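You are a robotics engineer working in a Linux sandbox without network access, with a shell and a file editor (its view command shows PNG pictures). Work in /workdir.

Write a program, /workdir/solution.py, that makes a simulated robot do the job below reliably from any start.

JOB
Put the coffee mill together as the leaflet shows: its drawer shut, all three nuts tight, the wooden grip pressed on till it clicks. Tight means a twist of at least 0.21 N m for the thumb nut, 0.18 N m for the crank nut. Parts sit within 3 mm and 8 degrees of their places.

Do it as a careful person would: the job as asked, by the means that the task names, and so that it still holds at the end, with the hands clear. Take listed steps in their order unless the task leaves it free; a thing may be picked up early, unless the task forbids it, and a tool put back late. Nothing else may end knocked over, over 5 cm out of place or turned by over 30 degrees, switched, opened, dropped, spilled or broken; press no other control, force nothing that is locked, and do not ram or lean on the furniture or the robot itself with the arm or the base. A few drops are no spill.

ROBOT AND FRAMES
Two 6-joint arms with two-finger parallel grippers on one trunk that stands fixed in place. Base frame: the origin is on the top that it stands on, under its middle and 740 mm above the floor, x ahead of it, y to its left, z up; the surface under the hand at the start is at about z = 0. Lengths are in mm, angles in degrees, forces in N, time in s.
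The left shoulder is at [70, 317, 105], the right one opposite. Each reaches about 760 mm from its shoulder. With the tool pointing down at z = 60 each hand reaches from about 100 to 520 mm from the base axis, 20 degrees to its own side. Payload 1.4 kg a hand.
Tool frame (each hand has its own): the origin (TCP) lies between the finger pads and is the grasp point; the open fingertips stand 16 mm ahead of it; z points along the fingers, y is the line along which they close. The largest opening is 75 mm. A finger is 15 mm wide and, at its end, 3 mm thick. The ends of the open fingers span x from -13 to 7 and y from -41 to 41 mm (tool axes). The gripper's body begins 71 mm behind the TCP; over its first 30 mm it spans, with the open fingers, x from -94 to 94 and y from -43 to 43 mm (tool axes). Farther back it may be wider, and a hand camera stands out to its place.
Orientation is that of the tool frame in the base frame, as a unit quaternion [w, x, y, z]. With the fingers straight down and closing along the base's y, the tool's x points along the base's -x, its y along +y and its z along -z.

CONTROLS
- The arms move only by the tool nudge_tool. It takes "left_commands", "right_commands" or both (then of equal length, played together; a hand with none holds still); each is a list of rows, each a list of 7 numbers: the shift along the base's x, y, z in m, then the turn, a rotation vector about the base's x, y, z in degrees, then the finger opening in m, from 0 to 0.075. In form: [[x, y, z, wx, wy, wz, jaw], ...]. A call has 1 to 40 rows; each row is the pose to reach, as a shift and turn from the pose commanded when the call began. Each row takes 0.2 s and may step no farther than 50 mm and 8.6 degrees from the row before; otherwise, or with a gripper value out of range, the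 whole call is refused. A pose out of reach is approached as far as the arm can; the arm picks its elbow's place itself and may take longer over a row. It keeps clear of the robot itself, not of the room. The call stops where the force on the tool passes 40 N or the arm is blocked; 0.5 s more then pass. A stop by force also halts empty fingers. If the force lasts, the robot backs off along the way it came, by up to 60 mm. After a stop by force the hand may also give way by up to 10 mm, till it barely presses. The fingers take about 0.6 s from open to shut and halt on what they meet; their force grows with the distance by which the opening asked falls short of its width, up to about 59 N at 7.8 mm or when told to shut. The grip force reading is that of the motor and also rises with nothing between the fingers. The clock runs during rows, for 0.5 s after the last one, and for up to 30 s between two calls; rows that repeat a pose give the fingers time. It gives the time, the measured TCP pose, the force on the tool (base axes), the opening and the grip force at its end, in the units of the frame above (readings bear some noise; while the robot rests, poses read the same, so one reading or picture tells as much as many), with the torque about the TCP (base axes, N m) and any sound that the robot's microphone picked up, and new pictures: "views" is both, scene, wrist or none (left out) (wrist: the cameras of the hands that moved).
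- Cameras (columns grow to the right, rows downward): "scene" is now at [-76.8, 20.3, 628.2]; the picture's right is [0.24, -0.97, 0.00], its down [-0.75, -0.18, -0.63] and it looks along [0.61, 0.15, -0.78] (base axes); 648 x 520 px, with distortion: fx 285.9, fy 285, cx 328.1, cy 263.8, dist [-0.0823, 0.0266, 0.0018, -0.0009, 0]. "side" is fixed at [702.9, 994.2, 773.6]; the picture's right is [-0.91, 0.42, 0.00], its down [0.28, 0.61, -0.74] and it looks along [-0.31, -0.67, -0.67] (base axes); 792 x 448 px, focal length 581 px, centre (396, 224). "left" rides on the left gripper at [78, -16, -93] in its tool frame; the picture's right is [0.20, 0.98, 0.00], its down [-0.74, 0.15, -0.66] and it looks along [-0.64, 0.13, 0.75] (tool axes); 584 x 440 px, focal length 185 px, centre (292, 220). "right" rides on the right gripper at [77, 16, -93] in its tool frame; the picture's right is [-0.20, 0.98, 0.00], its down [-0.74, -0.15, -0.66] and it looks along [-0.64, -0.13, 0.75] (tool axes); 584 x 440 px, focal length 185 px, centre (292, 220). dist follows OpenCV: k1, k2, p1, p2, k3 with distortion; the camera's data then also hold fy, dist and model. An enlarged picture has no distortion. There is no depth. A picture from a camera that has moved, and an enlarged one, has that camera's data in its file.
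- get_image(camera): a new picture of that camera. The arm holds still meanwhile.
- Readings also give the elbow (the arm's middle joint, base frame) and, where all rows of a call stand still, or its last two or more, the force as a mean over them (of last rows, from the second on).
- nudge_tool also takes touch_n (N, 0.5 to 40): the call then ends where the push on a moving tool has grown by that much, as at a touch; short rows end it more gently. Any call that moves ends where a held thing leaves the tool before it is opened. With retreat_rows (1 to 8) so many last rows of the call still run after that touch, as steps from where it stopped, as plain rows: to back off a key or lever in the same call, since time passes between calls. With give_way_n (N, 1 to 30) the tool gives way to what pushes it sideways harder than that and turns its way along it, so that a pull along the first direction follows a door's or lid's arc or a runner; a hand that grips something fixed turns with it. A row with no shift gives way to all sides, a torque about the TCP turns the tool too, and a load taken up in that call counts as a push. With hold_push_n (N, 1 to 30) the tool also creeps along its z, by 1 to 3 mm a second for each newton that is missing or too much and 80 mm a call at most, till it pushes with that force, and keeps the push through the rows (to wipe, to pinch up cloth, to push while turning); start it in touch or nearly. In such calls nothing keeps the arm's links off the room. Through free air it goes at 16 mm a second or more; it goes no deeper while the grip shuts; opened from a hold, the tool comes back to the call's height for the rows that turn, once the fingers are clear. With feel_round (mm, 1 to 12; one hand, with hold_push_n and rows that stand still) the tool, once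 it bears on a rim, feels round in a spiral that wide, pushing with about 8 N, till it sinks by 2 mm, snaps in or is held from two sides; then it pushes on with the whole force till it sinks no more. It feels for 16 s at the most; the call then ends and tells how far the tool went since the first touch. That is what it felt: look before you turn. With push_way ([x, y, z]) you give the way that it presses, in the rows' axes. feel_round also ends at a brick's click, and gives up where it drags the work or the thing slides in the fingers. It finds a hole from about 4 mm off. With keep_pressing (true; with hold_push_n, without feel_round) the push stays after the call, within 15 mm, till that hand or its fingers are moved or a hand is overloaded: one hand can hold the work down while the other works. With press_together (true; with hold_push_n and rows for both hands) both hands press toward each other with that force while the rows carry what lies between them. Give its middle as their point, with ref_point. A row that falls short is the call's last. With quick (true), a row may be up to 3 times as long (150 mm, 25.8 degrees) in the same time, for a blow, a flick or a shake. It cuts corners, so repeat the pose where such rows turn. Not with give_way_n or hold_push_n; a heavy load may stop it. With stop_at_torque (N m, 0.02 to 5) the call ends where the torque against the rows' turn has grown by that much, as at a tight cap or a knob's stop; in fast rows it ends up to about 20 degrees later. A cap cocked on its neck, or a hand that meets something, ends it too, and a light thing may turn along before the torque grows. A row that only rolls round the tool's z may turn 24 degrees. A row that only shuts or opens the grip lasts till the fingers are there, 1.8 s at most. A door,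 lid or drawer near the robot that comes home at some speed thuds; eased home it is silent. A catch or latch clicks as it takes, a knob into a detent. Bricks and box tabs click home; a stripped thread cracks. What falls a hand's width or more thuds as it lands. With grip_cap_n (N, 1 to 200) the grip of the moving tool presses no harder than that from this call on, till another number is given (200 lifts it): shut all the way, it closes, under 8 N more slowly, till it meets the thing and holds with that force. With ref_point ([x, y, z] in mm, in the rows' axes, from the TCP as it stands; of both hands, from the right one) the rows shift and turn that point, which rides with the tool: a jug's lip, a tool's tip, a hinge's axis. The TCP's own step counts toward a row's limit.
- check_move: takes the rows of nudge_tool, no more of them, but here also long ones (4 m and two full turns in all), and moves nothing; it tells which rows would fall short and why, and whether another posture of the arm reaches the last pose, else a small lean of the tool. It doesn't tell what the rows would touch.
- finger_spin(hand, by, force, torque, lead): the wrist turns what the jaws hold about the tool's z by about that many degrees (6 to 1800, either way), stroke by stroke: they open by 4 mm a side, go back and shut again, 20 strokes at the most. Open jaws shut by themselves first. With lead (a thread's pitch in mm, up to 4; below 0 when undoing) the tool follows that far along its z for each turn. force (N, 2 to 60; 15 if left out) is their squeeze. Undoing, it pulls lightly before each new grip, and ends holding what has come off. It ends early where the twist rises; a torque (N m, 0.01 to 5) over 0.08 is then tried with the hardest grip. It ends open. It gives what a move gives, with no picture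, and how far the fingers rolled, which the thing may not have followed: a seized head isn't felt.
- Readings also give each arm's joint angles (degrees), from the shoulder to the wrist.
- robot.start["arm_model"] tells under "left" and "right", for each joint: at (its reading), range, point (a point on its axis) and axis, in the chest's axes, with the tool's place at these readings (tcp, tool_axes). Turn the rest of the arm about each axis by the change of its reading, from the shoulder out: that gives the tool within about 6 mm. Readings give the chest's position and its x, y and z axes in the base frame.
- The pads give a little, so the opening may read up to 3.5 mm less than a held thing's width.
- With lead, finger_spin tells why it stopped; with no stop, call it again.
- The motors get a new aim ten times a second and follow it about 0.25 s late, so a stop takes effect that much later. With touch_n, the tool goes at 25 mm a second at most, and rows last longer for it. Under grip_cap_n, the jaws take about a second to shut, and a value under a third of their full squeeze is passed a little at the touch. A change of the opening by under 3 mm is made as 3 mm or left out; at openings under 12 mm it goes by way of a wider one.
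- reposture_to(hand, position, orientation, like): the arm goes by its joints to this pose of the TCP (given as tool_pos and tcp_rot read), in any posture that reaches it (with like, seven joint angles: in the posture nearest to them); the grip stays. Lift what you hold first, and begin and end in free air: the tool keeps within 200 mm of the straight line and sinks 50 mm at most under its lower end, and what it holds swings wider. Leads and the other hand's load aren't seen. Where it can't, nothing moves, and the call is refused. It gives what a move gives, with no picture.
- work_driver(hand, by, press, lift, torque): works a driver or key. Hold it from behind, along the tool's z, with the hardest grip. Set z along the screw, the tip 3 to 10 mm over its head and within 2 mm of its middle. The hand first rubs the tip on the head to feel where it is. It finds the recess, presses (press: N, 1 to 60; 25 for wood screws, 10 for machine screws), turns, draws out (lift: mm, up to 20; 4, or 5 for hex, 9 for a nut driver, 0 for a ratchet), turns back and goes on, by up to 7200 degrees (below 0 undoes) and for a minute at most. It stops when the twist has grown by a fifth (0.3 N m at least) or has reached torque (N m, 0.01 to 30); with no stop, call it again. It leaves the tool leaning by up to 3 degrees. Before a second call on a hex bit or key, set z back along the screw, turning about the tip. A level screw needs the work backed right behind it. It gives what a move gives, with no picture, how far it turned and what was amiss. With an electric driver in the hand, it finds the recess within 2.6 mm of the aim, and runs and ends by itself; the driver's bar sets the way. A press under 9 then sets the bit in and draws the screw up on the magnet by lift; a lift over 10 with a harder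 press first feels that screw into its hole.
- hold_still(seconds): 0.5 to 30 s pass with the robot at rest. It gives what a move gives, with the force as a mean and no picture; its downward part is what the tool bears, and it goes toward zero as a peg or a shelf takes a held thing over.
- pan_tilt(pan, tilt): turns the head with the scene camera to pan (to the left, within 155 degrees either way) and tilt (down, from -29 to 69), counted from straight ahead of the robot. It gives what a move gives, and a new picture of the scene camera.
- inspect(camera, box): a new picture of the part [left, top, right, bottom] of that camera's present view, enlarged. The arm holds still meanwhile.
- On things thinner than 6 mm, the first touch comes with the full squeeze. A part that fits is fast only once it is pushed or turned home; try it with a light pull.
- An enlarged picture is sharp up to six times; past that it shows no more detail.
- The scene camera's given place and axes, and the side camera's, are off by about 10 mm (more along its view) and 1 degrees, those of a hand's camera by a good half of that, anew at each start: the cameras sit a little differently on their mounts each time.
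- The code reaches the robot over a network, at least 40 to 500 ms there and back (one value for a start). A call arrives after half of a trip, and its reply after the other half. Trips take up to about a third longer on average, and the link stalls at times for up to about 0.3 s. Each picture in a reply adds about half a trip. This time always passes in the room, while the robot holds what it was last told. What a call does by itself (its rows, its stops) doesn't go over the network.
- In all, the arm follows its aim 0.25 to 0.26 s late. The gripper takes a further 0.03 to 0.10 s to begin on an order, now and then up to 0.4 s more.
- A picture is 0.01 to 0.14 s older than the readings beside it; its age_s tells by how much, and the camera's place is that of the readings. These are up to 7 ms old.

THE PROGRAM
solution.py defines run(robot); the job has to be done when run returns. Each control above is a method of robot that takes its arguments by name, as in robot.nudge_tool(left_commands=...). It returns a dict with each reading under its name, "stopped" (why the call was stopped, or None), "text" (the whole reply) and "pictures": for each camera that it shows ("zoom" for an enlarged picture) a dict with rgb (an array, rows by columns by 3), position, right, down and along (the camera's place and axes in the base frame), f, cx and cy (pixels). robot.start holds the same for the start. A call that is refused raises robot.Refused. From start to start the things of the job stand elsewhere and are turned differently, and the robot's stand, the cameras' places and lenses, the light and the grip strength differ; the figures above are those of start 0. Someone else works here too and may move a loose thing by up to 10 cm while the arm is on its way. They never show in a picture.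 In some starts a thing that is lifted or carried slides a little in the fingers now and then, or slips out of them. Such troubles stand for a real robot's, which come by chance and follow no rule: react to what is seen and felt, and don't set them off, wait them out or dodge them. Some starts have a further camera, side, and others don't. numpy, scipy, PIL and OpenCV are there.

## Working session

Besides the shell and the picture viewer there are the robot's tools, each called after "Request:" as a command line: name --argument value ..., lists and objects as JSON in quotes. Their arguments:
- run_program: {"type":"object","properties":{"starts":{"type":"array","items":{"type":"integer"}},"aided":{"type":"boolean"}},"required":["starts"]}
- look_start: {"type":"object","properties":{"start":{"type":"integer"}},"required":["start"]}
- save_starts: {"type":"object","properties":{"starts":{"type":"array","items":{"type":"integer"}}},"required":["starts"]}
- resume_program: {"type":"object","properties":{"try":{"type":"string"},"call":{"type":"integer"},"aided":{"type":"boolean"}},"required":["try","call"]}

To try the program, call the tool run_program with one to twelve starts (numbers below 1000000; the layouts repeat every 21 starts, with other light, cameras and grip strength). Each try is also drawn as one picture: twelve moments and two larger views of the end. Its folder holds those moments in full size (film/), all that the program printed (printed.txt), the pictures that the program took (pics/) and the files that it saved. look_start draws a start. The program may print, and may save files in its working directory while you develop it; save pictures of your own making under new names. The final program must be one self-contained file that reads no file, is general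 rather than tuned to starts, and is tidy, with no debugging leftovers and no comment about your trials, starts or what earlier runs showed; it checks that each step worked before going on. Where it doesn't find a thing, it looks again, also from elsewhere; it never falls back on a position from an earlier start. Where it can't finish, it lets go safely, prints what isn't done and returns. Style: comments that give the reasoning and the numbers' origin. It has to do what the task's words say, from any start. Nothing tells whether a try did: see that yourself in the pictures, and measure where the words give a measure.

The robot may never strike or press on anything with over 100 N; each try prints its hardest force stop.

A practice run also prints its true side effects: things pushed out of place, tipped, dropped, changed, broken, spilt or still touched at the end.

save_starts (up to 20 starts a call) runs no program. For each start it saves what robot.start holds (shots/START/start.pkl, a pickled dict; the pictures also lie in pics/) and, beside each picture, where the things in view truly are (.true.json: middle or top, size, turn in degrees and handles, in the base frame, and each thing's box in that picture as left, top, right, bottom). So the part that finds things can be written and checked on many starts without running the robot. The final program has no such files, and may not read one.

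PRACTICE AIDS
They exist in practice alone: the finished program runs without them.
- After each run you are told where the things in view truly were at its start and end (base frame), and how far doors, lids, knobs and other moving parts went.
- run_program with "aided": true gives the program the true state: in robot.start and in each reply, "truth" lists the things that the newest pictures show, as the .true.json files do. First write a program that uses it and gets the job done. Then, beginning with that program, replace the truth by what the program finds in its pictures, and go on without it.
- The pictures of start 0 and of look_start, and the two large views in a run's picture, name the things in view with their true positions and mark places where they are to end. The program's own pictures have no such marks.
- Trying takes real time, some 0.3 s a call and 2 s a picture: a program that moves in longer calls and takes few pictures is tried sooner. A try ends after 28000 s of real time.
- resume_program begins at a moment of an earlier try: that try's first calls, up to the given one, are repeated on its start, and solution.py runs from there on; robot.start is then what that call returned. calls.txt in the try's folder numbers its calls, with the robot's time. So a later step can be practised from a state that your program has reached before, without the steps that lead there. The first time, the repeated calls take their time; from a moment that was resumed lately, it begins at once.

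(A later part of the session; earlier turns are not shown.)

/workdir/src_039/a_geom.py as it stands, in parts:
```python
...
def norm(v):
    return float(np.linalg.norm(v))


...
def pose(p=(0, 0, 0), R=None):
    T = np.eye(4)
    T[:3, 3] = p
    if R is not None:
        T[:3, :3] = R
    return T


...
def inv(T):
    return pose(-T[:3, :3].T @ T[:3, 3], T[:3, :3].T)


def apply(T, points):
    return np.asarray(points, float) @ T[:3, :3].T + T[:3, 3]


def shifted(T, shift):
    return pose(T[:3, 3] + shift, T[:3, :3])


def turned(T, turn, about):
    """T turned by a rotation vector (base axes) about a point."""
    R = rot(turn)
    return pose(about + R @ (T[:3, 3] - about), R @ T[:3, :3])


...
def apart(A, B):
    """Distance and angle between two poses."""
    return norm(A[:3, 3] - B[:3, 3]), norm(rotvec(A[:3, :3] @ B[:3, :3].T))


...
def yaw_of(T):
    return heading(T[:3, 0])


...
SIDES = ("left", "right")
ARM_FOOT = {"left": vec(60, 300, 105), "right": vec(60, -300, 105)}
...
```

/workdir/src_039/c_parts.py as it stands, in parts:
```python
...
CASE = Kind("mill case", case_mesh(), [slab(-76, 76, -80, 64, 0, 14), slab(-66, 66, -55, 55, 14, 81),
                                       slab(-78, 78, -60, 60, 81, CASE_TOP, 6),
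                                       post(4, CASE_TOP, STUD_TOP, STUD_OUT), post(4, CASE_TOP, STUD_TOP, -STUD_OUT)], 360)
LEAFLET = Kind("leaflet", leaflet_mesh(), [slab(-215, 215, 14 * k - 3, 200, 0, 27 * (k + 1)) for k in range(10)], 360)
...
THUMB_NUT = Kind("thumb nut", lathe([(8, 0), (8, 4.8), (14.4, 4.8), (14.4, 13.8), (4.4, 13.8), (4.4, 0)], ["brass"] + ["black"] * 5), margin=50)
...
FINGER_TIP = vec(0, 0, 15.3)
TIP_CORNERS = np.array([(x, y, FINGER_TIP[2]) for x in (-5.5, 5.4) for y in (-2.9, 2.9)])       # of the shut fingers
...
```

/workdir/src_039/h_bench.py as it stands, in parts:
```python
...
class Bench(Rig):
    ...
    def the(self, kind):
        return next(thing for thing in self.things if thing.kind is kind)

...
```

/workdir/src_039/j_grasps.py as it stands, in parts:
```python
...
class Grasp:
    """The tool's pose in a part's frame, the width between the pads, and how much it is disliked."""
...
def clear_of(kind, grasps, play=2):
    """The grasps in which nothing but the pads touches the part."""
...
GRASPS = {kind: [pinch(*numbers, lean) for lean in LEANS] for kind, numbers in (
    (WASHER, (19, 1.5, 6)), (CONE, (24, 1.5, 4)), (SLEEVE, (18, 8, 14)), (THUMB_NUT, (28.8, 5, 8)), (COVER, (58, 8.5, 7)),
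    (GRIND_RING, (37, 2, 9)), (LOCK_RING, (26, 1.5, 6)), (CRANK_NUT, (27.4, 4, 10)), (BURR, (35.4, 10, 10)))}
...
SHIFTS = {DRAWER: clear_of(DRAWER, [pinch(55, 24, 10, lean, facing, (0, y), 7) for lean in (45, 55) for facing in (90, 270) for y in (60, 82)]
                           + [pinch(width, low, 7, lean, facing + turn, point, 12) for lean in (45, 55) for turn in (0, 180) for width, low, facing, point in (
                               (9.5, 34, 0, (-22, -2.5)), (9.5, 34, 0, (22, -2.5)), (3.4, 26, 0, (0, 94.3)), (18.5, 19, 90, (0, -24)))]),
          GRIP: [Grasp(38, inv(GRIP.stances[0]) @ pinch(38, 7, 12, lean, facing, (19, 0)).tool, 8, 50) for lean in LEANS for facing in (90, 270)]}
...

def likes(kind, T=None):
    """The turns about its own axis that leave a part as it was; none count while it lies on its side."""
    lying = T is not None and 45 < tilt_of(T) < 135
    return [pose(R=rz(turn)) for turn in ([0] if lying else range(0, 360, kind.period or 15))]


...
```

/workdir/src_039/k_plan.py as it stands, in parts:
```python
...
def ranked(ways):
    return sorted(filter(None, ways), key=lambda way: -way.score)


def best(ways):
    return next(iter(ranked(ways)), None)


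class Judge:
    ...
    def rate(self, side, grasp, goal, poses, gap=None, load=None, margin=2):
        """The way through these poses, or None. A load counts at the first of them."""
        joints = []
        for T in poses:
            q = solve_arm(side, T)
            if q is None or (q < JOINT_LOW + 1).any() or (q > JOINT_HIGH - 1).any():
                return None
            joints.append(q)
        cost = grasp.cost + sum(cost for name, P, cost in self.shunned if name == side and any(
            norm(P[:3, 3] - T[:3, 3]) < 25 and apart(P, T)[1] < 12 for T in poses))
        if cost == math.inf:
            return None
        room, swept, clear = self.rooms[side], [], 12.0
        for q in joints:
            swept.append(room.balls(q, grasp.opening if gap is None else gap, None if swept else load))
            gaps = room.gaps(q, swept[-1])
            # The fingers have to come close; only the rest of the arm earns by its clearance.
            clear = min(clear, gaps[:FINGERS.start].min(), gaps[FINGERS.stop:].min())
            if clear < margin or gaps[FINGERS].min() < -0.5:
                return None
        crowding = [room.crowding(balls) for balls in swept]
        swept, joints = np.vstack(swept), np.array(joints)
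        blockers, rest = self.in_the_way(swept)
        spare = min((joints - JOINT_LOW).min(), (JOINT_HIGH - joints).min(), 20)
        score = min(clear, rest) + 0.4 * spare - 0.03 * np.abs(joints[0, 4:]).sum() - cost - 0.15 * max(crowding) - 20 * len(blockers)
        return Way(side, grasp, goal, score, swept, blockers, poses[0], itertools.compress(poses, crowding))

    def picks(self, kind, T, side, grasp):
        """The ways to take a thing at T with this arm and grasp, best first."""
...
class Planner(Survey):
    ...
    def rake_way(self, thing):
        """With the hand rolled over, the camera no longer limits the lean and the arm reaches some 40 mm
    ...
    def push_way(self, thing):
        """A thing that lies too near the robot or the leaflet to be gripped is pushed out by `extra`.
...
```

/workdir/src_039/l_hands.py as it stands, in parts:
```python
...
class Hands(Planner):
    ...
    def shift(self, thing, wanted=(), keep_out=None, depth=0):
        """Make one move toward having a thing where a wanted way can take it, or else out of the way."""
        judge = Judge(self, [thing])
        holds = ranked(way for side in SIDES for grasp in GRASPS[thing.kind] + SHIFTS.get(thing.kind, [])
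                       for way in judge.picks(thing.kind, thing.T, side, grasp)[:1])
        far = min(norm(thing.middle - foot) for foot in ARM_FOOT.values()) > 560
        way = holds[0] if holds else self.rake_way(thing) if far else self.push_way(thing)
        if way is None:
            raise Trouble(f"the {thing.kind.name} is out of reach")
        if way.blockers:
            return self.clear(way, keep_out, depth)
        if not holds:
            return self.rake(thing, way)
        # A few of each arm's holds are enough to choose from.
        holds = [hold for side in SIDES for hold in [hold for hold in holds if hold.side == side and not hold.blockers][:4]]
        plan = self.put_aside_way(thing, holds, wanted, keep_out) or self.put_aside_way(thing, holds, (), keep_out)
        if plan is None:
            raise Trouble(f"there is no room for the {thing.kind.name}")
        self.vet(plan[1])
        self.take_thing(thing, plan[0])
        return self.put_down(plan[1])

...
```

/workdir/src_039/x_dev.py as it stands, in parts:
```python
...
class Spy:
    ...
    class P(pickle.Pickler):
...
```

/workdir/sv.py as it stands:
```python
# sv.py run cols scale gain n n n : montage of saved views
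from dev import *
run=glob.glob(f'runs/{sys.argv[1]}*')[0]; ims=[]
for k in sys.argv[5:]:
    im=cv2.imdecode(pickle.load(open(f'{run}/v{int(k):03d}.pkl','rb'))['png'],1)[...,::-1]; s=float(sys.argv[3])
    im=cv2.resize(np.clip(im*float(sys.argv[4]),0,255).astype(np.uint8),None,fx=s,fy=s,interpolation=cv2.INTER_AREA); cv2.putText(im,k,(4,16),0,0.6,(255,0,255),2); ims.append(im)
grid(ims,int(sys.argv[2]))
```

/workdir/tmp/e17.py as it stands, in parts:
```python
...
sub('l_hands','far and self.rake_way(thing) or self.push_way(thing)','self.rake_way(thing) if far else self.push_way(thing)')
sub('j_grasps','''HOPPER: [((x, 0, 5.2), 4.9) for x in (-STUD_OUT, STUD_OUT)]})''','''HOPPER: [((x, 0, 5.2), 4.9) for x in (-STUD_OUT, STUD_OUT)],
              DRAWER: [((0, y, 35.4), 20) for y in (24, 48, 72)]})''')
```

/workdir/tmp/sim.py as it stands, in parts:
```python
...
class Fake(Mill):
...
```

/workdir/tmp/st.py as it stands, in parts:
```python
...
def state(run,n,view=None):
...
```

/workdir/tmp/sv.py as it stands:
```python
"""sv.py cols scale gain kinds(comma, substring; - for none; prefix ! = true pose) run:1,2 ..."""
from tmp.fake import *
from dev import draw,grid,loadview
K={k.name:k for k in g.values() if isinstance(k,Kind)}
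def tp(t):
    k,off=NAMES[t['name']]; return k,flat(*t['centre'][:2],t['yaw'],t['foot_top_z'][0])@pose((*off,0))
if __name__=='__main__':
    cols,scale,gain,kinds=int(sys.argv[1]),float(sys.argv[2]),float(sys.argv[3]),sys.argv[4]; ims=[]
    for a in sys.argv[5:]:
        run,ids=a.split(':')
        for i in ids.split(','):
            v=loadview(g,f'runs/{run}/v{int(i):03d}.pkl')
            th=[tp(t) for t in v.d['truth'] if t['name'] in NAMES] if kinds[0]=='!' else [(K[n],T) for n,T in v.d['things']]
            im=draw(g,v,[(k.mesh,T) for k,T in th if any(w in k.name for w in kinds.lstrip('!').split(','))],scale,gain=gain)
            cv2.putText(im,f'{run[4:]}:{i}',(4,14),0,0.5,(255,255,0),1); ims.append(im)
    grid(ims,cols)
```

```bash
cd /workdir && grep -n "FINGER_TIP\b.*=\|TIP_CORNERS.*=" src/*.py | head; sed -n '/^class Kind/,/^LEAFLET/p' src/c_parts.py | head -50; sed -n '/^def turned/,/^def /p' src/a_geom.py
```

```text
src/c_parts.py:128:FINGER_TIP = vec(0, 0, 15.3)
src/c_parts.py:129:TIP_CORNERS = np.array([(x, y, FINGER_TIP[2]) for x in (-5.5, 5.4) for y in (-2.9, 2.9)])       # of the shut fingers
src/k_plan.py:280:            corner = min(TIP_CORNERS @ R.T, key=lambda point: point[2])
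class Kind:
    """A sort of part. `period` is the turn after which it looks the same, 0 if it is round. A knurled
    part is pictured with a `margin` around it, so that its ridges stay within a pixel of its round mesh."""

    def __init__(self, name, mesh, blocks=None, period=0, margin=0):
        self.name, self.mesh, self.period, self.margin = name, mesh, period, margin
        low, high = mesh.points.min(0), mesh.points.max(0)
        self.middle, self.height = (low + high) / 2, high[2]
        self.radius = float(np.linalg.norm(mesh.points[:, :2] - self.middle[:2], axis=1).max())
        self.blocks = np.array(blocks or [post(self.radius, 0, self.height)], float)
        # Its main paint, and the area that this shows from above and a little aside.
        facing = np.maximum(mesh.normals @ unit((0.3, -0.3, 1)), 0) * mesh.areas * (mesh.paints != "mirror")
        self.paint_area, self.paint = max((facing[mesh.paints == paint].sum(), str(paint)) for paint in set(mesh.paints))
        self.stances = [np.eye(4)]


CASE = Kind("mill case", case_mesh(), [slab(-76, 76, -80, 64, 0, 14), slab(-66, 66, -55, 55, 14, 81),
                                       slab(-78, 78, -60, 60, 81, CASE_TOP, 6),
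                                       post(4, CASE_TOP, STUD_TOP, STUD_OUT), post(4, CASE_TOP, STUD_TOP, -STUD_OUT)], 360)
LEAFLET = Kind("leaflet", leaflet_mesh(), [slab(-215, 215, 14 * k - 3, 200, 0, 27 * (k + 1)) for k in range(10)], 360)
def turned(T, turn, about):
    """T turned by a rotation vector (base axes) about a point."""
    R = rot(turn)
    return pose(about + R @ (T[:3, 3] - about), R @ T[:3, :3])


def between(A, B, share):
```

```bash
cd /workdir && sed -n '1,/def recover/p' src/m_mill.py
```

```text
# --------------------------------------------------------------------------------------
# Putting the mill together. Each step may be begun again after any trouble.
# --------------------------------------------------------------------------------------

class Thread:
    """A nut runs down freely for about `turns` turns. It is then tightened to `torque` N m."""

    def __init__(self, pitch, turns, torque):
        self.pitch, self.turns, self.torque = pitch, turns, torque


# Over 0.55 N m a thumb nut would turn the case. The crank nut takes up to 0.25 just to level the crank.
THREADS = {THUMB_NUT: Thread(1.25, 6.1, 0.30), CRANK_NUT: Thread(1.0, 6.4, 0.33)}


class Mill(Hands):
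    def seated(self, kind, stud=None):
        """The part of this kind that is on the mill, or on that stud; else None."""
        return next((thing for thing in self.things if thing.kind is kind and thing.seat is not None
                     and (stud is None or thing.seat[0, 3] * stud > 0)), None)

    @property
    def crank(self):
        """The way that the crank points, in the case's frame."""
        return yaw_of(self.the(CRANK).seat)

    def feel_in(self, arm, P):
        """Lower the held part to where it is let go; P is its pose when seated. The wrist is too soft
        to slide a part about, so it is dabbed down where the hole most likely is, and each miss rules
        out what lies around. Gives P as it was felt."""
        kind, fitting = arm.held.kind, FITTINGS[arm.held.kind]
        ticks = np.arange(-20, 21) * 0.35
        grid = np.stack(np.meshgrid(ticks, ticks, 0, indexing="ij"), -1)[:, :, 0]
        offsets, higher = grid @ rz(heading(arm.T[:3, 1]) - 90).T, 0.0

        def tool(P, height):
            return shifted(P, (height + higher - fitting.seat) * Z) @ inv(arm.hold)

        def height():
            return arm.held.T[2, 3] - P[2, 3] + fitting.seat - higher

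        for gate in fitting.gates:
            # The pads leave less doubt across the fingers than along them.
            belief = (1 + ((grid / (4.5 if kind is SPINDLE else 3, 1.8, 1)) ** 2).sum(2)) ** -3
            floor = max(gate - 7, fitting.release)
            for dab, twist in enumerate(itertools.cycle(fitting.twists if gate == fitting.gates[-1] else (0,))):
                landed = offsets.reshape(-1, 3)[ndimage.gaussian_filter(belief, fitting.capture / 0.7).argmax()]
                aim = shifted(P, landed) @ flat(0, 0, twist)
                if dab or gate == fitting.gates[0]:
                    # Coming from above, the joints have taken up their play before the last step.
                    arm.line(tool(aim, gate + 8), tool(aim, gate + 3), speed=40, rest=1)
                    self.settle(arm, tool(aim, gate + 3), max(0.5, fitting.capture / 2.5), 3)
                    landed = (arm.held.T - P)[:3, 3] * (1, 1, 0)
                if self.sink(arm, tool(aim, gate - 3)):
                    self.sink(arm, tool(aim, floor))
                self.check_grip(arm)
                if height() < floor + 2.2:
                    break
                if dab == 17:
                    raise Trouble(f"the {kind.name} doesn't go on")
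                belief *= 1 - 0.85 * np.exp(-(((offsets - landed) ** 2).sum(2) / fitting.capture ** 2) ** 2)
                higher = min(higher + max(height() - gate, 0), 4)
                arm.line(tool(aim, gate + 5), speed=40)
            P = aim
        if floor > fitting.release:
            self.sink(arm, tool(P, fitting.release), 40)
        # A ring that binds in the fingers' hold runs down once it is let go; lifting it would pull the spindle out.
        if height() > fitting.release + 3 and kind not in (WASHER, CONE, SLEEVE, GRIND_RING, LOCK_RING):
            raise Trouble(f"the {kind.name} sticks on its way")
        return P

    def rise(self, arm, by):
        arm.trim()
        while by > 5 and slack(arm.side, shifted(arm.aimed, by * Z)) < -3:
            by -= 3
        arm.line(shifted(arm.aimed, max(by, 1) * Z), speed=70, rest=1)

    def put_on(self, kind, find_ways):
        """Fetch a part, put it on and open the fingers. Gives the way in which that was done."""
        way, fitting = self.fetch(kind, find_ways), FITTINGS[kind]
        arm = self.arms[way.side]
        self.travel(arm, shifted(self.bearings.case() @ way.goal, (fitting.hover - fitting.seat) * Z) @ inv(arm.hold))
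        arm.trim()
        self.check_hold(arm)
        if not self.find_case(arm.side):
            self.find_case("scene")
        P = self.bearings.case() @ way.goal
        if kind is SPINDLE:
            self.sight_tilt(arm)
        top = self.sight_spindle(arm.side) if kind in (CRANK, CRANK_NUT) else None
        if top is not None:
            P = pose(top + (fitting.seat - SPINDLE_TOP) * Z, P[:3, :3])
        if kind is GRIP:
            self.sight_crank(arm.side)
            P = pose(apply(self.the(CRANK).T, (CRANK_THROW, 0, 10)), P[:3, :3])
        try:
            P = inv(self.bearings.case()) @ self.feel_in(arm, P)
        except Trouble:
            self.rise(arm, fitting.hover - arm.held.T[2, 3])
            raise
        # A nut rests where its thread begins, and the grip where it begins to bind.
        self.let_go(arm, shifted(P, (fitting.release - fitting.seat) * Z) if kind in (*THREADS, GRIP) else pose(way.goal[:3, 3], P[:3, :3]))
        return way

    def fit(self, kind, find_ways=None):
        """Put on a part that needs no fastening, and see that it has got to its seat."""
        fitting = FITTINGS[kind]
        if not self.seated(kind):
            arm = self.arms[self.put_on(kind, find_ways or (lambda: self.fitting_ways(kind, self.bearings.case()))).side]
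            self.rise(arm, fitting.hover - fitting.release)
            self.check_seat(self.seated(kind), arm)

    def check_seat(self, thing, arm):
        """See a part on its seat. Unseen it may just be hidden, unless it turns up on the table."""
        if self.sight_seated(thing, arm.side, (1, 1, 2), (1, 1, 2)):
            return
        self.park(arm)
        if self.sight_seated(thing, "scene", (1, 1, 2), (1, 1, 2)):
            return
        thing.unsure = True
        self.search("scene", (thing.kind,), toppled=True)
        for other in [other for other in self.things if other.faint and other.loose]:
            self.confirm(other)
        thing.unsure = thing.kind not in self.missing()
        if thing.unsure:
            self.things.remove(thing)
            raise Trouble(f"the {thing.kind.name} has fallen off")

    def fit_crank(self):
        """Of the four ways in which it fits the spindle's square, the leaflet's is liked best,
        provided that the nut and the grip can then be put on."""
        C, first = self.bearings.case(), yaw_of(self.the(SPINDLE).seat)
        spans = {crank: self.crank_span(C, crank) for crank in wrap(first + np.arange(0, 360, 90))}
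        worth = {crank: span / 4 + (span >= 50) * (100 + 100 * (abs(crank) < 45)) for crank, span in spans.items()}

        def find_ways():
            ways = []
            for crank, bonus in worth.items():
                for way in self.fitting_ways(CRANK, self.bearings.case(), [seat_of(CRANK, crank)]):
                    way.score += bonus
                    ways.append(way)
            return ranked(ways)

        self.fit(CRANK, find_ways)

    def set_crank(self, seat):
        grip = self.seated(GRIP)
        if grip:
            grip.seat = seat @ inv(self.the(CRANK).seat) @ grip.seat
        self.the(CRANK).seat = seat

    def sight_crank(self, name):
        """It turns freely, and droops by some 4 degrees until its nut is tight."""
        for turn in (5, 20):
            fit = self.sight_seated(self.the(CRANK), name, 1.0, (2, 2, turn))
            if fit:
                self.set_crank(inv(self.bearings.case()) @ fit.T)
                return True
        return False

    def reach_crank(self, way):
        """Bring the open fingers around the crank's pin or grip. Gives the arm."""
        arm, point, self.under_way = self.arms[way.side], way.grasp.tool[:3, 3], way
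        T = way.goal @ way.grasp.tool
        self.travel(arm, T @ pose((0, 0, -40)), max(way.grasp.opening, 34))
        self.sight_crank(arm.side)
        moved = apply(self.the(CRANK).T, point) - T[:3, 3]
        if norm(moved) > 18:
            raise Trouble("the crank has turned")
        self.come_in(arm, shifted(T, moved), shifted(T, moved) @ pose((0, 0, -25)))
        return arm

    def leave_crank(self, arm, opening):
        arm.grip(max(opening, 34))
        arm.line(arm.aimed @ pose((0, 0, -35)), speed=70, rest=1)
        arm.trim()

    def swing_crank(self, goals, before):
        """Turn the crank till it points the nearest of these ways."""
        for _ in range(8):
            turns = sorted((wrap(goal - self.crank) for goal in goals), key=abs)
            if abs(turns[0]) < 4:
                return
            grasps = KNOB_GRASPS if self.seated(GRIP) else PIN_GRASPS
            way = next(filter(None, (self.swing_way(self.crank, turn, grasps, before) for turn in turns)), None)
            if way is None:
                break
            self.begin(way)
            arm = self.reach_crank(way)
            self.close_on(arm, way.grasp, CRANK.name, arm.aimed @ pose((0, 0, -35)))
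            droop = (arm.aimed - way.goal @ way.grasp.tool)[2, 3] * Z
            try:
                arm.line(*(shifted(T, droop) for T in way.extra), speed=70, rest=1)
                self.set_crank(flat(0, 0, way.turn) @ self.the(CRANK).seat)
            finally:
                self.leave_crank(arm, way.grasp.opening)
            self.sight_crank(arm.side)
        raise Trouble("the crank can't be turned to where it is wanted")

    def square_up(self, arm, way):
        """Bring the held pin to where it should be, which also stands the spindle upright."""
        C = self.bearings.case()
        seat = seat_of(CRANK, yaw_of(inv(C) @ way.goal))
        T = shifted(arm.aimed, (C @ seat @ way.grasp.tool - arm.aimed)[:3, 3] * (1, 1, 0))
        arm.line(T, speed=20, rest=1)
        self.set_crank(seat)

    def screw(self, nut, way, helper=None):
        """Turn a nut clockwise, stroke by stroke, till it is tight. The open fingers are around it."""
        arm, thread, fitting = self.arms[way.side], THREADS[nut.kind], FITTINGS[nut.kind]
        width, end = way.grasp.width, way.extra / 2
        P, angle, stalled = pose(nut.T[:3, 3], (self.bearings.case() @ way.goal)[:3, :3]), 0.0, False

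        def arc(first, last, step):
            # The hand sinks with the thread, and bears down by up to 0.7 mm more so that the thread takes.
            turns = np.linspace(first, last, math.ceil(abs(last - first) / step) + 1)
            return [arm.command_for(P @ flat(0, 0, turn, (turn - end) / way.extra * (sinking + 0.7)) @ way.grasp.tool) for turn in turns]

        limit = nut.turned + 360 * (thread.turns + 3)
        while nut.turned < limit:
            sinking = min(thread.pitch * way.extra / 360, P[2, 3] - fitting.seat)
            arm.play([arm.aim] * 2 + arc(angle, end, 17)[1:] + arc(end, end, 1), width + 9, quick=True)
            arm.trim(0.7)
            back, jaws = arc(end, end, 1) * 3, [width + 9, width - 9, width - 9]
            if nut.turned + way.extra < 360 * (thread.turns - 0.8):
                forth, tight = arc(end, -end, 15)[1:], False
                arm.play(back + forth, jaws + [width - 9] * len(forth), quick=True)
            else:
                # A stop comes 0.25 s late, in which the torque grows by 0.016 N m a degree; so these strokes are slow.
                arm.play(back, jaws, quick=True)
                tight = bool(arm.play(arc(end, end - 36, 3)[1:] if stalled else arc(end, -end, 7)[1:], stop_at_torque=thread.torque)["stopped"])
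            if abs(arm.gap - width + 1) > 3.5:
                raise Trouble(f"the fingers lost the {nut.kind.name}")
            angle = yaw_of(inv(P) @ arm.T @ inv(way.grasp.tool))
            nut.turned += end - angle
            self.stroked(nut, arm, helper, tight, angle)
            # It is tight when a fresh grip can't take it any farther either.
            if tight and stalled:
                return
            stalled = tight
            # Where the nut has drawn the hand, there its axis lies.
            P = shifted(P, 0.4 * (arm.T - arm.aimed)[:3, 3] * (1, 1, 0) - sinking * (end - angle) / way.extra * Z)
            nut.seat[2, 3] = P[2, 3]
            # The nut levels the crank, which lifts its pin; the other hand goes along.
            if helper and abs((helper.T - helper.aimed)[2, 3]) > 1.2:
                helper.play([shifted(helper.aim, (helper.T - helper.aimed)[2, 3] * Z)])
        raise Trouble(f"the {nut.kind.name} doesn't get tight")

    def stroked(self, *a):
        pass

    def fasten(self, kind, find_ways, stud=None):
        """Put a nut on and tighten it."""
        def middle():
            return pose(self.seated(kind, stud).T[:3, 3], (self.bearings.case() @ way.goal)[:3, :3]) @ way.grasp.tool

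        if self.seated(kind, stud):
            way = best(find_ways())
            if way is None or way.blockers:
                raise Trouble(f"no hand can turn the {kind.name}")
            arm, T = self.begin(way), middle()
            self.travel(arm, shifted(T, 22 * Z), way.grasp.opening)
            self.come_in(arm, T, shifted(T, 12 * Z))
        else:
            way = self.put_on(kind, find_ways)
        arm, nut, helper = self.arms[way.side], self.seated(kind, stud), None
        try:
            if way.helper:
                helper = self.reach_crank(way.helper)
                self.close_on(helper, way.helper.grasp, CRANK.name, helper.aimed @ pose((0, 0, -35)))
                self.square_up(helper, way.helper)
                nut.seat[:2, 3] = 0
            self.under_way = way
            self.screw(nut, way, helper)
        finally:
            arm.trim()
            arm.grip(way.grasp.width + 10)
            arm.line(middle(), speed=200)
            self.rise(arm, 24)
            if helper and helper.jaw == 0:
                self.leave_crank(helper, 34)
        nut.seat[2, 3] = FITTINGS[kind].seat
        self.check_seat(nut, arm)

    def fasten_thumb_nut(self, stud):
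        self.fasten(THUMB_NUT, lambda: self.thumb_nut_ways(self.bearings.case(), stud), stud)

    def turn_crank_till(self, suits, before):
        """Swing the crank, unless it points a way that suits already."""
        if not suits(self.crank):
            nearest = sorted(self.crank + np.arange(-165, 181, 15), key=lambda crank: abs(crank - self.crank))
            # A way suits only with 15 degrees to spare, since the swing isn't exact.
            goals = list(itertools.islice((crank for crank in nearest if suits(crank) and suits(crank + 15 * np.sign(crank - self.crank))), 1))
            if goals:
                self.swing_crank([goals[0] + 7 * np.sign(goals[0] - self.crank)], before)

    def fasten_crank_nut(self):
        def find_ways(crank=None):
            # The nut's twist takes the crank some 2 degrees along, in spite of the hand that holds it.
            square = self.crank - wrap(self.crank - 2, 90)
            cranks = [crank] if crank is not None else [square] * (abs(square - self.crank) < 10) + [self.crank]
            return next(filter(None, (self.crank_nut_ways(self.bearings.case(), crank) for crank in cranks)), [])

        self.sight_crank("scene")
        if not any(arm.held for arm in self.arms.values()):
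            self.turn_crank_till(find_ways, CRANK_NUT)
        self.fasten(CRANK_NUT, find_ways)

    def fit_grip(self):
        """The soft wrist can't press it on, so the jaws squeeze it down against the crank's underside."""
        self.sight_crank("scene")
        if not self.seated(GRIP):
            if not any(arm.held for arm in self.arms.values()):
                self.turn_crank_till(lambda crank: self.grip_ways(self.bearings.case(), crank), GRIP)
            arm = self.arms[self.put_on(GRIP, lambda: self.grip_ways(self.bearings.case(), self.crank)).side]
            self.rise(arm, 30)
        way = best(self.crank_grasp_ways(self.bearings.case(), self.crank, SQUEEZES, None))
        if way is None:
            raise Trouble("no hand can press the grip on")
        self.begin(way)
        arm = self.reach_crank(way)
        try:
            clicked = re.search("click|snap", arm.play([arm.aim] * 5, 0)["text"])
            height = arm.gap
        finally:
            self.leave_crank(arm, 75)
        if not clicked and abs(height - way.grasp.width + 1) > 1.5:
            raise Trouble("the grip doesn't click home")
        self.the(GRIP).seat = seat_of(GRIP, self.crank)

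    def insert_drawer(self):
        """Its back end is set on the plinth's ledge, which is level with the opening's floor, and pushed in."""
        if self.seated(DRAWER):
            return
        way = self.fetch(DRAWER, lambda: self.drawer_ways(self.bearings.case()))
        arm = self.arms[way.side]

        def tool(aside, out, up):
            return self.bearings.case() @ DRAWER_SEAT @ pose((aside, -out, up)) @ inv(arm.hold)

        self.travel(arm, tool(0, 104, 30))
        arm.trim()
        self.check_hold(arm)
        if not self.find_case(arm.side):
            self.find_case("scene")
        # It may hang a little askew in the fingers, so the ledge is felt for.
        arm.line(tool(0, 104, 6), speed=40)
        self.sink(arm, tool(0, 104, -2))
        ledge = arm.held.T[2, 3] - DRAWER_SEAT[2, 3]
        # The opening leaves 2.8 mm on either side, and 4.6 above.
        for aside, up in ((0, 2), (2.5, 2), (-2.5, 2), (0, 4.5), (0, -0.5), (5, 2), (-5, 2)):
            up += ledge
            arm.line(tool(aside, 104, up + 2), tool(aside, 104, up), speed=40, rest=1)
            self.settle(arm, tool(aside, 104, up), 0.9, 2)
            for out in (90, 82, way.extra):
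                T = tool(aside, out, up if out > 80 else max(up / 2, 0))
                arm.line(T, speed=35, rest=1)
                if abs((T - arm.T)[:3, 3] @ self.bearings.case()[:3, 1]) > 4.5:
                    break
            else:
                self.check_grip(arm)
                # More than half out, it tips over the plinth's edge till its back end meets the opening's top.
                self.let_go(arm, turned(DRAWER_SEAT @ pose((0, -way.extra, 0)), 4.5 * (way.extra > 50) * X, vec(0, -79.7, 14)))
                arm.line(backed_off(arm.aimed, 35), speed=70, rest=1)
                arm.trim()
                return
            arm.line(tool(aside, 104, up + 1), speed=40)
        self.rise(arm, 30)
        raise Trouble("the drawer doesn't go in")

    def sight_drawer(self, *names):
        """Measure how far it stands out, with the first of these cameras that sees both it and the case."""
        drawer = self.the(DRAWER)
        for name in filter(self.find_case, names):
            for out in (4, 18):
                fit = self.sight_seated(drawer, name, (2, out, 1.2), (2, 0.3, 1.5))
                if fit:
                    drawer.seat = inv(self.bearings.case()) @ fit.T
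                    return True
        return False

    @property
    def drawer_out(self):
        return (DRAWER_SEAT - self.the(DRAWER).seat)[1, 3]

    def shut_drawer(self):
        drawer = self.the(DRAWER)
        way = best(self.shutting_ways(self.bearings.case(), self.drawer_out))
        if way is None:
            raise Trouble("no hand can shut the drawer")
        for _ in range(4):
            if way.blockers:
                self.clear(way)
                way.blockers = Judge(self).in_the_way(way.balls)[0]
        arm, grasp = self.begin(way), way.grasp
        # Shut fingers come down 5 mm before the knob.
        at_knob = pose((0, 0 if grasp.width else -5, 0)) @ grasp.tool
        self.travel(arm, backed_off(drawer.T @ at_knob, 35), grasp.opening)
        self.sight_drawer(arm.side, "scene")
        T, out = pose(apply(drawer.T, at_knob[:3, 3]), (self.bearings.case() @ at_knob)[:3, :3]), self.drawer_out
        self.come_in(arm, T, backed_off(T, 18))
        # It is lifted level first. 3 mm past its place takes up the joints' friction and doesn't yet move the case.
        level, near, home = (self.bearings.case() @ DRAWER_SEAT @ pose((0, -left, 1)) @ grasp.tool for left in (out, min(out, 6), -3))
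        try:
            # A hard grip would wedge it in its opening, and push the case away.
            if grasp.width:
                self.close_on(arm, grasp, "drawer's knob", grip_cap_n=14)
            arm.line(level, near, speed=40)
            arm.line(home, speed=15, rest=2)
            drawer.seat = DRAWER_SEAT
        finally:
            arm.grip(grasp.opening, grip_cap_n=200)
            arm.line(backed_off(shifted(arm.T, -3 * self.bearings.case()[:3, 1]), 35), speed=60, rest=1)
        # Unseen, it counts as shut only if it was nearly so before this push.
        if self.drawer_out > 1.8 if self.sight_drawer(arm.side, "scene") else out > 5:
            raise Trouble("the drawer isn't home")

    def check_drawer(self):
        self.park()
        if self.sight_drawer("scene") and self.drawer_out > 2.2:
            self.shut_drawer()

    def recover(self):
```

```bash
cd /workdir && cat > tmp/e1.py <<'E'
from tmp.ed import *
sub('j_grasps','''def likes(kind, T=None):''','''def askew_grasps(kind):
    """A last resort for putting a part elsewhere: each grasp, turned a little about its pads in every
    way. The lower finger is lifted off the table, and the higher one must still bear on the part."""
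    stance, grasps = kind.stances[0], []
    for grasp, tilt, lean, turn in itertools.product(GRASPS[kind] + SHIFTS.get(kind, []), (0, -6, 6, -12, 12), (0, -6, 6), (0, 7)):
        T = stance @ grasp.tool
        T = turned(T, tilt * np.cross(T[:3, 1], Z) + lean * T[:3, 1] + turn * Z, apply(T, FINGER_TIP))
        lowest, slope = apply(T, TIP_CORNERS * (1, 0, 1))[:, 2].min(), abs(T[2, 1])
        lift = max(1.2 + slope * (grasp.width / 2 + 8) - lowest, 0)
        if lowest + lift + slope * grasp.width / 2 < apply(stance, kind.mesh.points)[:, 2].max() - 3:
            grasps.append(Grasp(grasp.width, inv(stance) @ shifted(T, lift * Z), grasp.cost + (abs(tilt) + abs(lean)) / 6, grasp.width + 10))
    return clear_of(kind, grasps) if len(kind.blocks) > 1 else grasps


def likes(kind, T=None):''')
cut('l_hands','        holds = ranked(way for side in SIDES for grasp in GRASPS[thing.kind] + SHIFTS','        if way is None:','''
        def holds_by(grasps):
            return ranked(way for side in SIDES for grasp in grasps for way in judge.picks(thing.kind, thing.T, side, grasp)[:1])

        far = min(norm(thing.middle - foot) for foot in ARM_FOOT.values()) > 560
        holds = holds_by(GRASPS[thing.kind] + SHIFTS.get(thing.kind, []))
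        way = best(holds) or far and self.rake_way(thing)
        if not way:
            holds = holds_by(askew_grasps(thing.kind))
            way = best(holds) or self.push_way(thing)
''')
sub('k_plan','''        score = min(clear, rest) + 0.4 * spare - 0.03 * np.abs(joints[0, 4:]).sum() - cost - 0.15 * max(crowding) - 20 * len(blockers)
''','''        # Within 20 mm of the robot, the controller bars about every other pose.
        cost += 0.15 * max(crowding) + 0.5 * max(max(crowding) - 35, 0) + 20 * len(blockers)
        score = min(clear, rest) + 0.4 * spare - 0.03 * np.abs(joints[0, 4:]).sum() - cost
''')
sub('k_plan','norm(P[:3, 3] - T[:3, 3]) < 25 and apart(P, T)[1] < 12','norm(P[:3, 3] - T[:3, 3]) < 25 and apart(P, T)[1] < 10')
E
./py tmp/e1.py && ./mk && time ./simall $(seq 0 19)
```

```text
Still running in the background as job /tmp/bash_jobs.1000/a98ef2fb59d2 (pid 11820).
```

```bash
cd /workdir && cat tmp/o1.txt tmp/o2.txt | cut -c1-200; ps aux | grep sim.py | head -4
```

```text
0 OK sim 1161 cpu 17 {'PUT DOWN': 1, 'SLIDE': 1}
2 OK sim 1222 cpu 28 {'PUT DOWN': 3, 'RAKE': 4, 'SLIDE': 1}
4 OK sim 1142 cpu 23 {'PUT DOWN': 1, 'RAKE': 2, 'SLIDE': 1}
6 OK sim 1201 cpu 23 {'PUT DOWN': 3, 'RAKE': 2, 'SLIDE': 1}
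8 OK sim 1145 cpu 21 {'PUT DOWN': 2, 'SLIDE': 1}
10 FAILED put the thrust washer on the thrust washer is out of reach sim 173 cpu 389 {'RAKE': 29, 'would meet': 51, 'TROUBLE': 61}
12 OK sim 1168 cpu 19 {'PUT DOWN': 1, 'SLIDE': 1}
14 OK sim 1224 cpu 24 {'PUT DOWN': 4, 'RAKE': 3, 'SLIDE': 1}
16 OK sim 1143 cpu 18 {'PUT DOWN': 2, 'SLIDE': 1}
1 OK sim 1251 cpu 45 {'PUT DOWN': 4, 'SLIDE': 2, 'would meet': 7, 'TROUBLE': 7}
3 OK sim 1129 cpu 19 {'PUT DOWN': 4, 'would meet': 9, 'TROUBLE': 9}
5 FAILED tighten the second thumb nut the thumb nut is out of reach sim 599 cpu 41 {'PUT DOWN': 3, 'SLIDE': 1, 'TROUBLE': 10}
7 OK sim 1197 cpu 18 {'PUT DOWN': 3, 'SLIDE': 1}
9 OK sim 1131 cpu 17 {'PUT DOWN': 4}
11 OK sim 1143 cpu 16 {'PUT DOWN': 1, 'SLIDE': 1}
13 OK sim 1153 cpu 31 {'PUT DOWN': 2, 'would meet': 11, 'TROUBLE': 11}
15 OK sim 1184 cpu 25 {'PUT DOWN': 3, 'RAKE': 1, 'SLIDE': 1, 'would meet': 7, 'TROUBLE': 7}
17 OK sim 1120 cpu 13 {'PUT DOWN': 1}
19 OK sim 1206 cpu 23 {'PUT DOWN': 3, 'RAKE': 2, 'SLIDE': 1}
agent    11852  0.0  0.0   4320  2568 ?        S    14:19   0:00 grep sim.py
```

```bash
cd /workdir && ls -d runs/*start{5,26,47,68,89} 2>/dev/null; for r in $(ls -d runs/*start{5,26,47,68,89} 2>/dev/null); do echo $r; grep "FAILED\|ALL DONE\|FOUND leaf\|FOUND thumb" $r/log.txt | cut -c1-150; done; ls shots/5 shots/5/pics; grep -B3 -A6 "second thumb" tmp/sim5.txt | cut -c1-150
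```

```text
runs/027_start26
runs/034_start47
runs/038_start68
runs/027_start26
runs/034_start47
      FOUND thumb nut [175.8 -99.1   6.9] 0 v27
      FOUND thumb nut [ 417.8 -198.3    6.9] 0 v29
runs/038_start68
      FOUND thumb nut [175.1 -96.7   6.9] 0 v30
      FOUND thumb nut [ 417.5 -195.1    6.9] 0 v33
FAILED #872 1588s the fingers missed the crank arm
shots/5:
pics
start.pkl

shots/5/pics:
000_left.json
000_left.png
000_left.true.json
000_right.json
000_right.png
000_right.true.json
000_scene.json
000_scene.png
000_scene.true.json
000_side.json
000_side.png
000_side.true.json
   tighten the first thumb nut 391s cpu 11
      take thumb nut (right lean 35 sc 18 ) [ 176. -100.]
      screw (right lean 35 sc 30 90)
   tighten the second thumb nut 566s cpu 11
   TROUBLE the thumb nut is out of reach ['fasten_thumb_nut', 'fasten', 'put_on', 'fetch', 'shift']
   TROUBLE the thumb nut is out of reach ['fasten_thumb_nut', 'fasten', 'put_on', 'fetch', 'shift']
   TROUBLE the thumb nut is out of reach ['fasten_thumb_nut', 'fasten', 'put_on', 'fetch', 'shift']
   TROUBLE the thumb nut is out of reach ['fasten_thumb_nut', 'fasten', 'put_on', 'fetch', 'shift']
   TROUBLE the thumb nut is out of reach ['fasten_thumb_nut', 'fasten', 'put_on', 'fetch', 'shift']
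   TROUBLE the thumb nut is out of reach ['fasten_thumb_nut', 'fasten', 'put_on', 'fetch', 'shift']
--
   TROUBLE the thumb nut is out of reach ['fasten_thumb_nut', 'fasten', 'put_on', 'fetch', 'shift']
   TROUBLE the thumb nut is out of reach ['fasten_thumb_nut', 'fasten', 'put_on', 'fetch', 'shift']
   TROUBLE the thumb nut is out of reach ['fasten_thumb_nut', 'fasten', 'put_on', 'fetch', 'shift']
FAILED tighten the second thumb nut the thumb nut is out of reach
```

```bash
cd /workdir && ./lg 038_start68 "STEP 12" "STEP 13" | cut -c1-150 | head -20; grep -n "leaf\|SLIDE\|slide_case" runs/038_start68/log.txt | head; grep SLIDE tmp/sim5.txt; cat > tmp/w1.py <<'E'
from tmp.st import *
from tmp.why import why, Fake
b=state('038_start68',12); print(b.the(LEAFLET).T[:2,3],yaw_of(b.the(LEAFLET).T), b.the(CASE).middle); t=[t for t in b.things if t.kind is THUMB_NUT and t.seat is None][0]; print(apply(inv(b.the(LEAFLET).T),t.middle)); why(b,t)
b=Fake(5); print(b.the(LEAFLET).T[:2,3],yaw_of(b.the(LEAFLET).T));print(apply(inv(b.the(LEAFLET).T),t.middle))
E
./py tmp/w1.py; ./py tmp/sv.py 2 1 1 - 038_start68:33
```

```text
STEP 12 tighten the second thumb nut #393 695s cpu 48 real 1028
 > take_thing #395 695s cpu 48 thumb nut way(left lean 41 w29 score 20 extra blk [])
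 sight_loose v119 #398 thumb nut left => fit(0.67 n292 s1.7 [-3. 0.3 4.8 -0.5 0.1 0.9]) 
 sight_held v120 #402 left => fit(0.59 n245 s0.4 [ 0. 0. 0.5 -0.1 -0.2 0. ]) 
 sight_held v121 #404 left => fit(0.60 n246 s0.4 [ 0. 0. -0.1 -0. 0.5 0.1]) 
 > feel_in #405 712s cpu 50 left
 sink #408 False [ 59.8 0.1 111.4] -> [ 55.5 -1.6 110.4] short 4.2 F [3.4, -3.0, 5.5]
 > screw #417 730s cpu 50 thumb nut way(left lean 41 w29 score 38 extra 120 blk []) None
 stroke 2 #421 745s twist 0.11 gap 28.6 turned 1.00 -60 lag [ 0.3 0.7 -2.3] -0.0 z 101.5 TRUE [ 60.2 0.8 101. ] yaw -146 tilt 0
 stroke 14 #435 809s twist 0.13 gap 28.1 turned 4.99 -60 lag [-0.1 -0.1 -2. ] -0.4 z 96.5 TRUE [59.9 -0.2 96. ] yaw -133 tilt 0
 !! #443 843s nudge_tool stopped in row 6 (left hand): the torque grew by the amount asked; the commanded pose is now the measured one ["left joints a
 stroke 18 #444 843s twist -0.08 gap 28.1 turned 6.07 TIGHT 29 lag [0. 0. 0.] 0.0 z 94.8 TRUE [59.9 -0.2 95. ] yaw -166 tilt 0
 !! #446 847s nudge_tool stopped in row 3 (left hand): the torque grew by the amount asked; the commanded pose is now the measured one ["left joints a
 stroke 19 #447 847s twist -0.09 gap 28.1 turned 6.08 TIGHT 58 lag [0. 0. 0.] 0.0 z 94.8 TRUE [59.9 -0.2 95. ] yaw -168 tilt 0
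 sight_seated v123 #451 thumb nut left 1.0 1.0 2.0 1.0 1.0 2.0 => fit(0.61 n287 s1.3 [ 0.3 0.4 2.4 -0.4 -0.5 -0.2]) TRUE [59.9 -0.2 95. ] yaw -168 til
80:  > slide_case #145 227s cpu 30 way(left lean 52 w41 score 17 extra  blk [])
462:STEP 20 point the crank as the leaflet shows #786 1460s cpu 83 real 2702
      SLIDE (left lean 42 sc 18 ) [495. -58.] 180 -> [425. -58.] 105
[ 650.36 -247.5 ] 180.0 [ 438.69 -116.81   54.5 ]
[ 475.25 -150.77    6.9 ]
   left [(np.float64(5.3), 5, 'ball 14/169', 0), (np.float64(5.3), 5, 'ball 14/169', 15), (np.float64(5.3), 5, 'ball 74/169', -135)]
   right [(np.float64(5.3), 5, 'ball 74/169', 0), (np.float64(5.3), 5, 'ball 14/169', 15), (np.float64(5.3), 5, 'ball 14/169', 30)]
[ 595.69 -223.1 ] 177.99999999999997
[ 424.73 -111.61    6.9 ]
```

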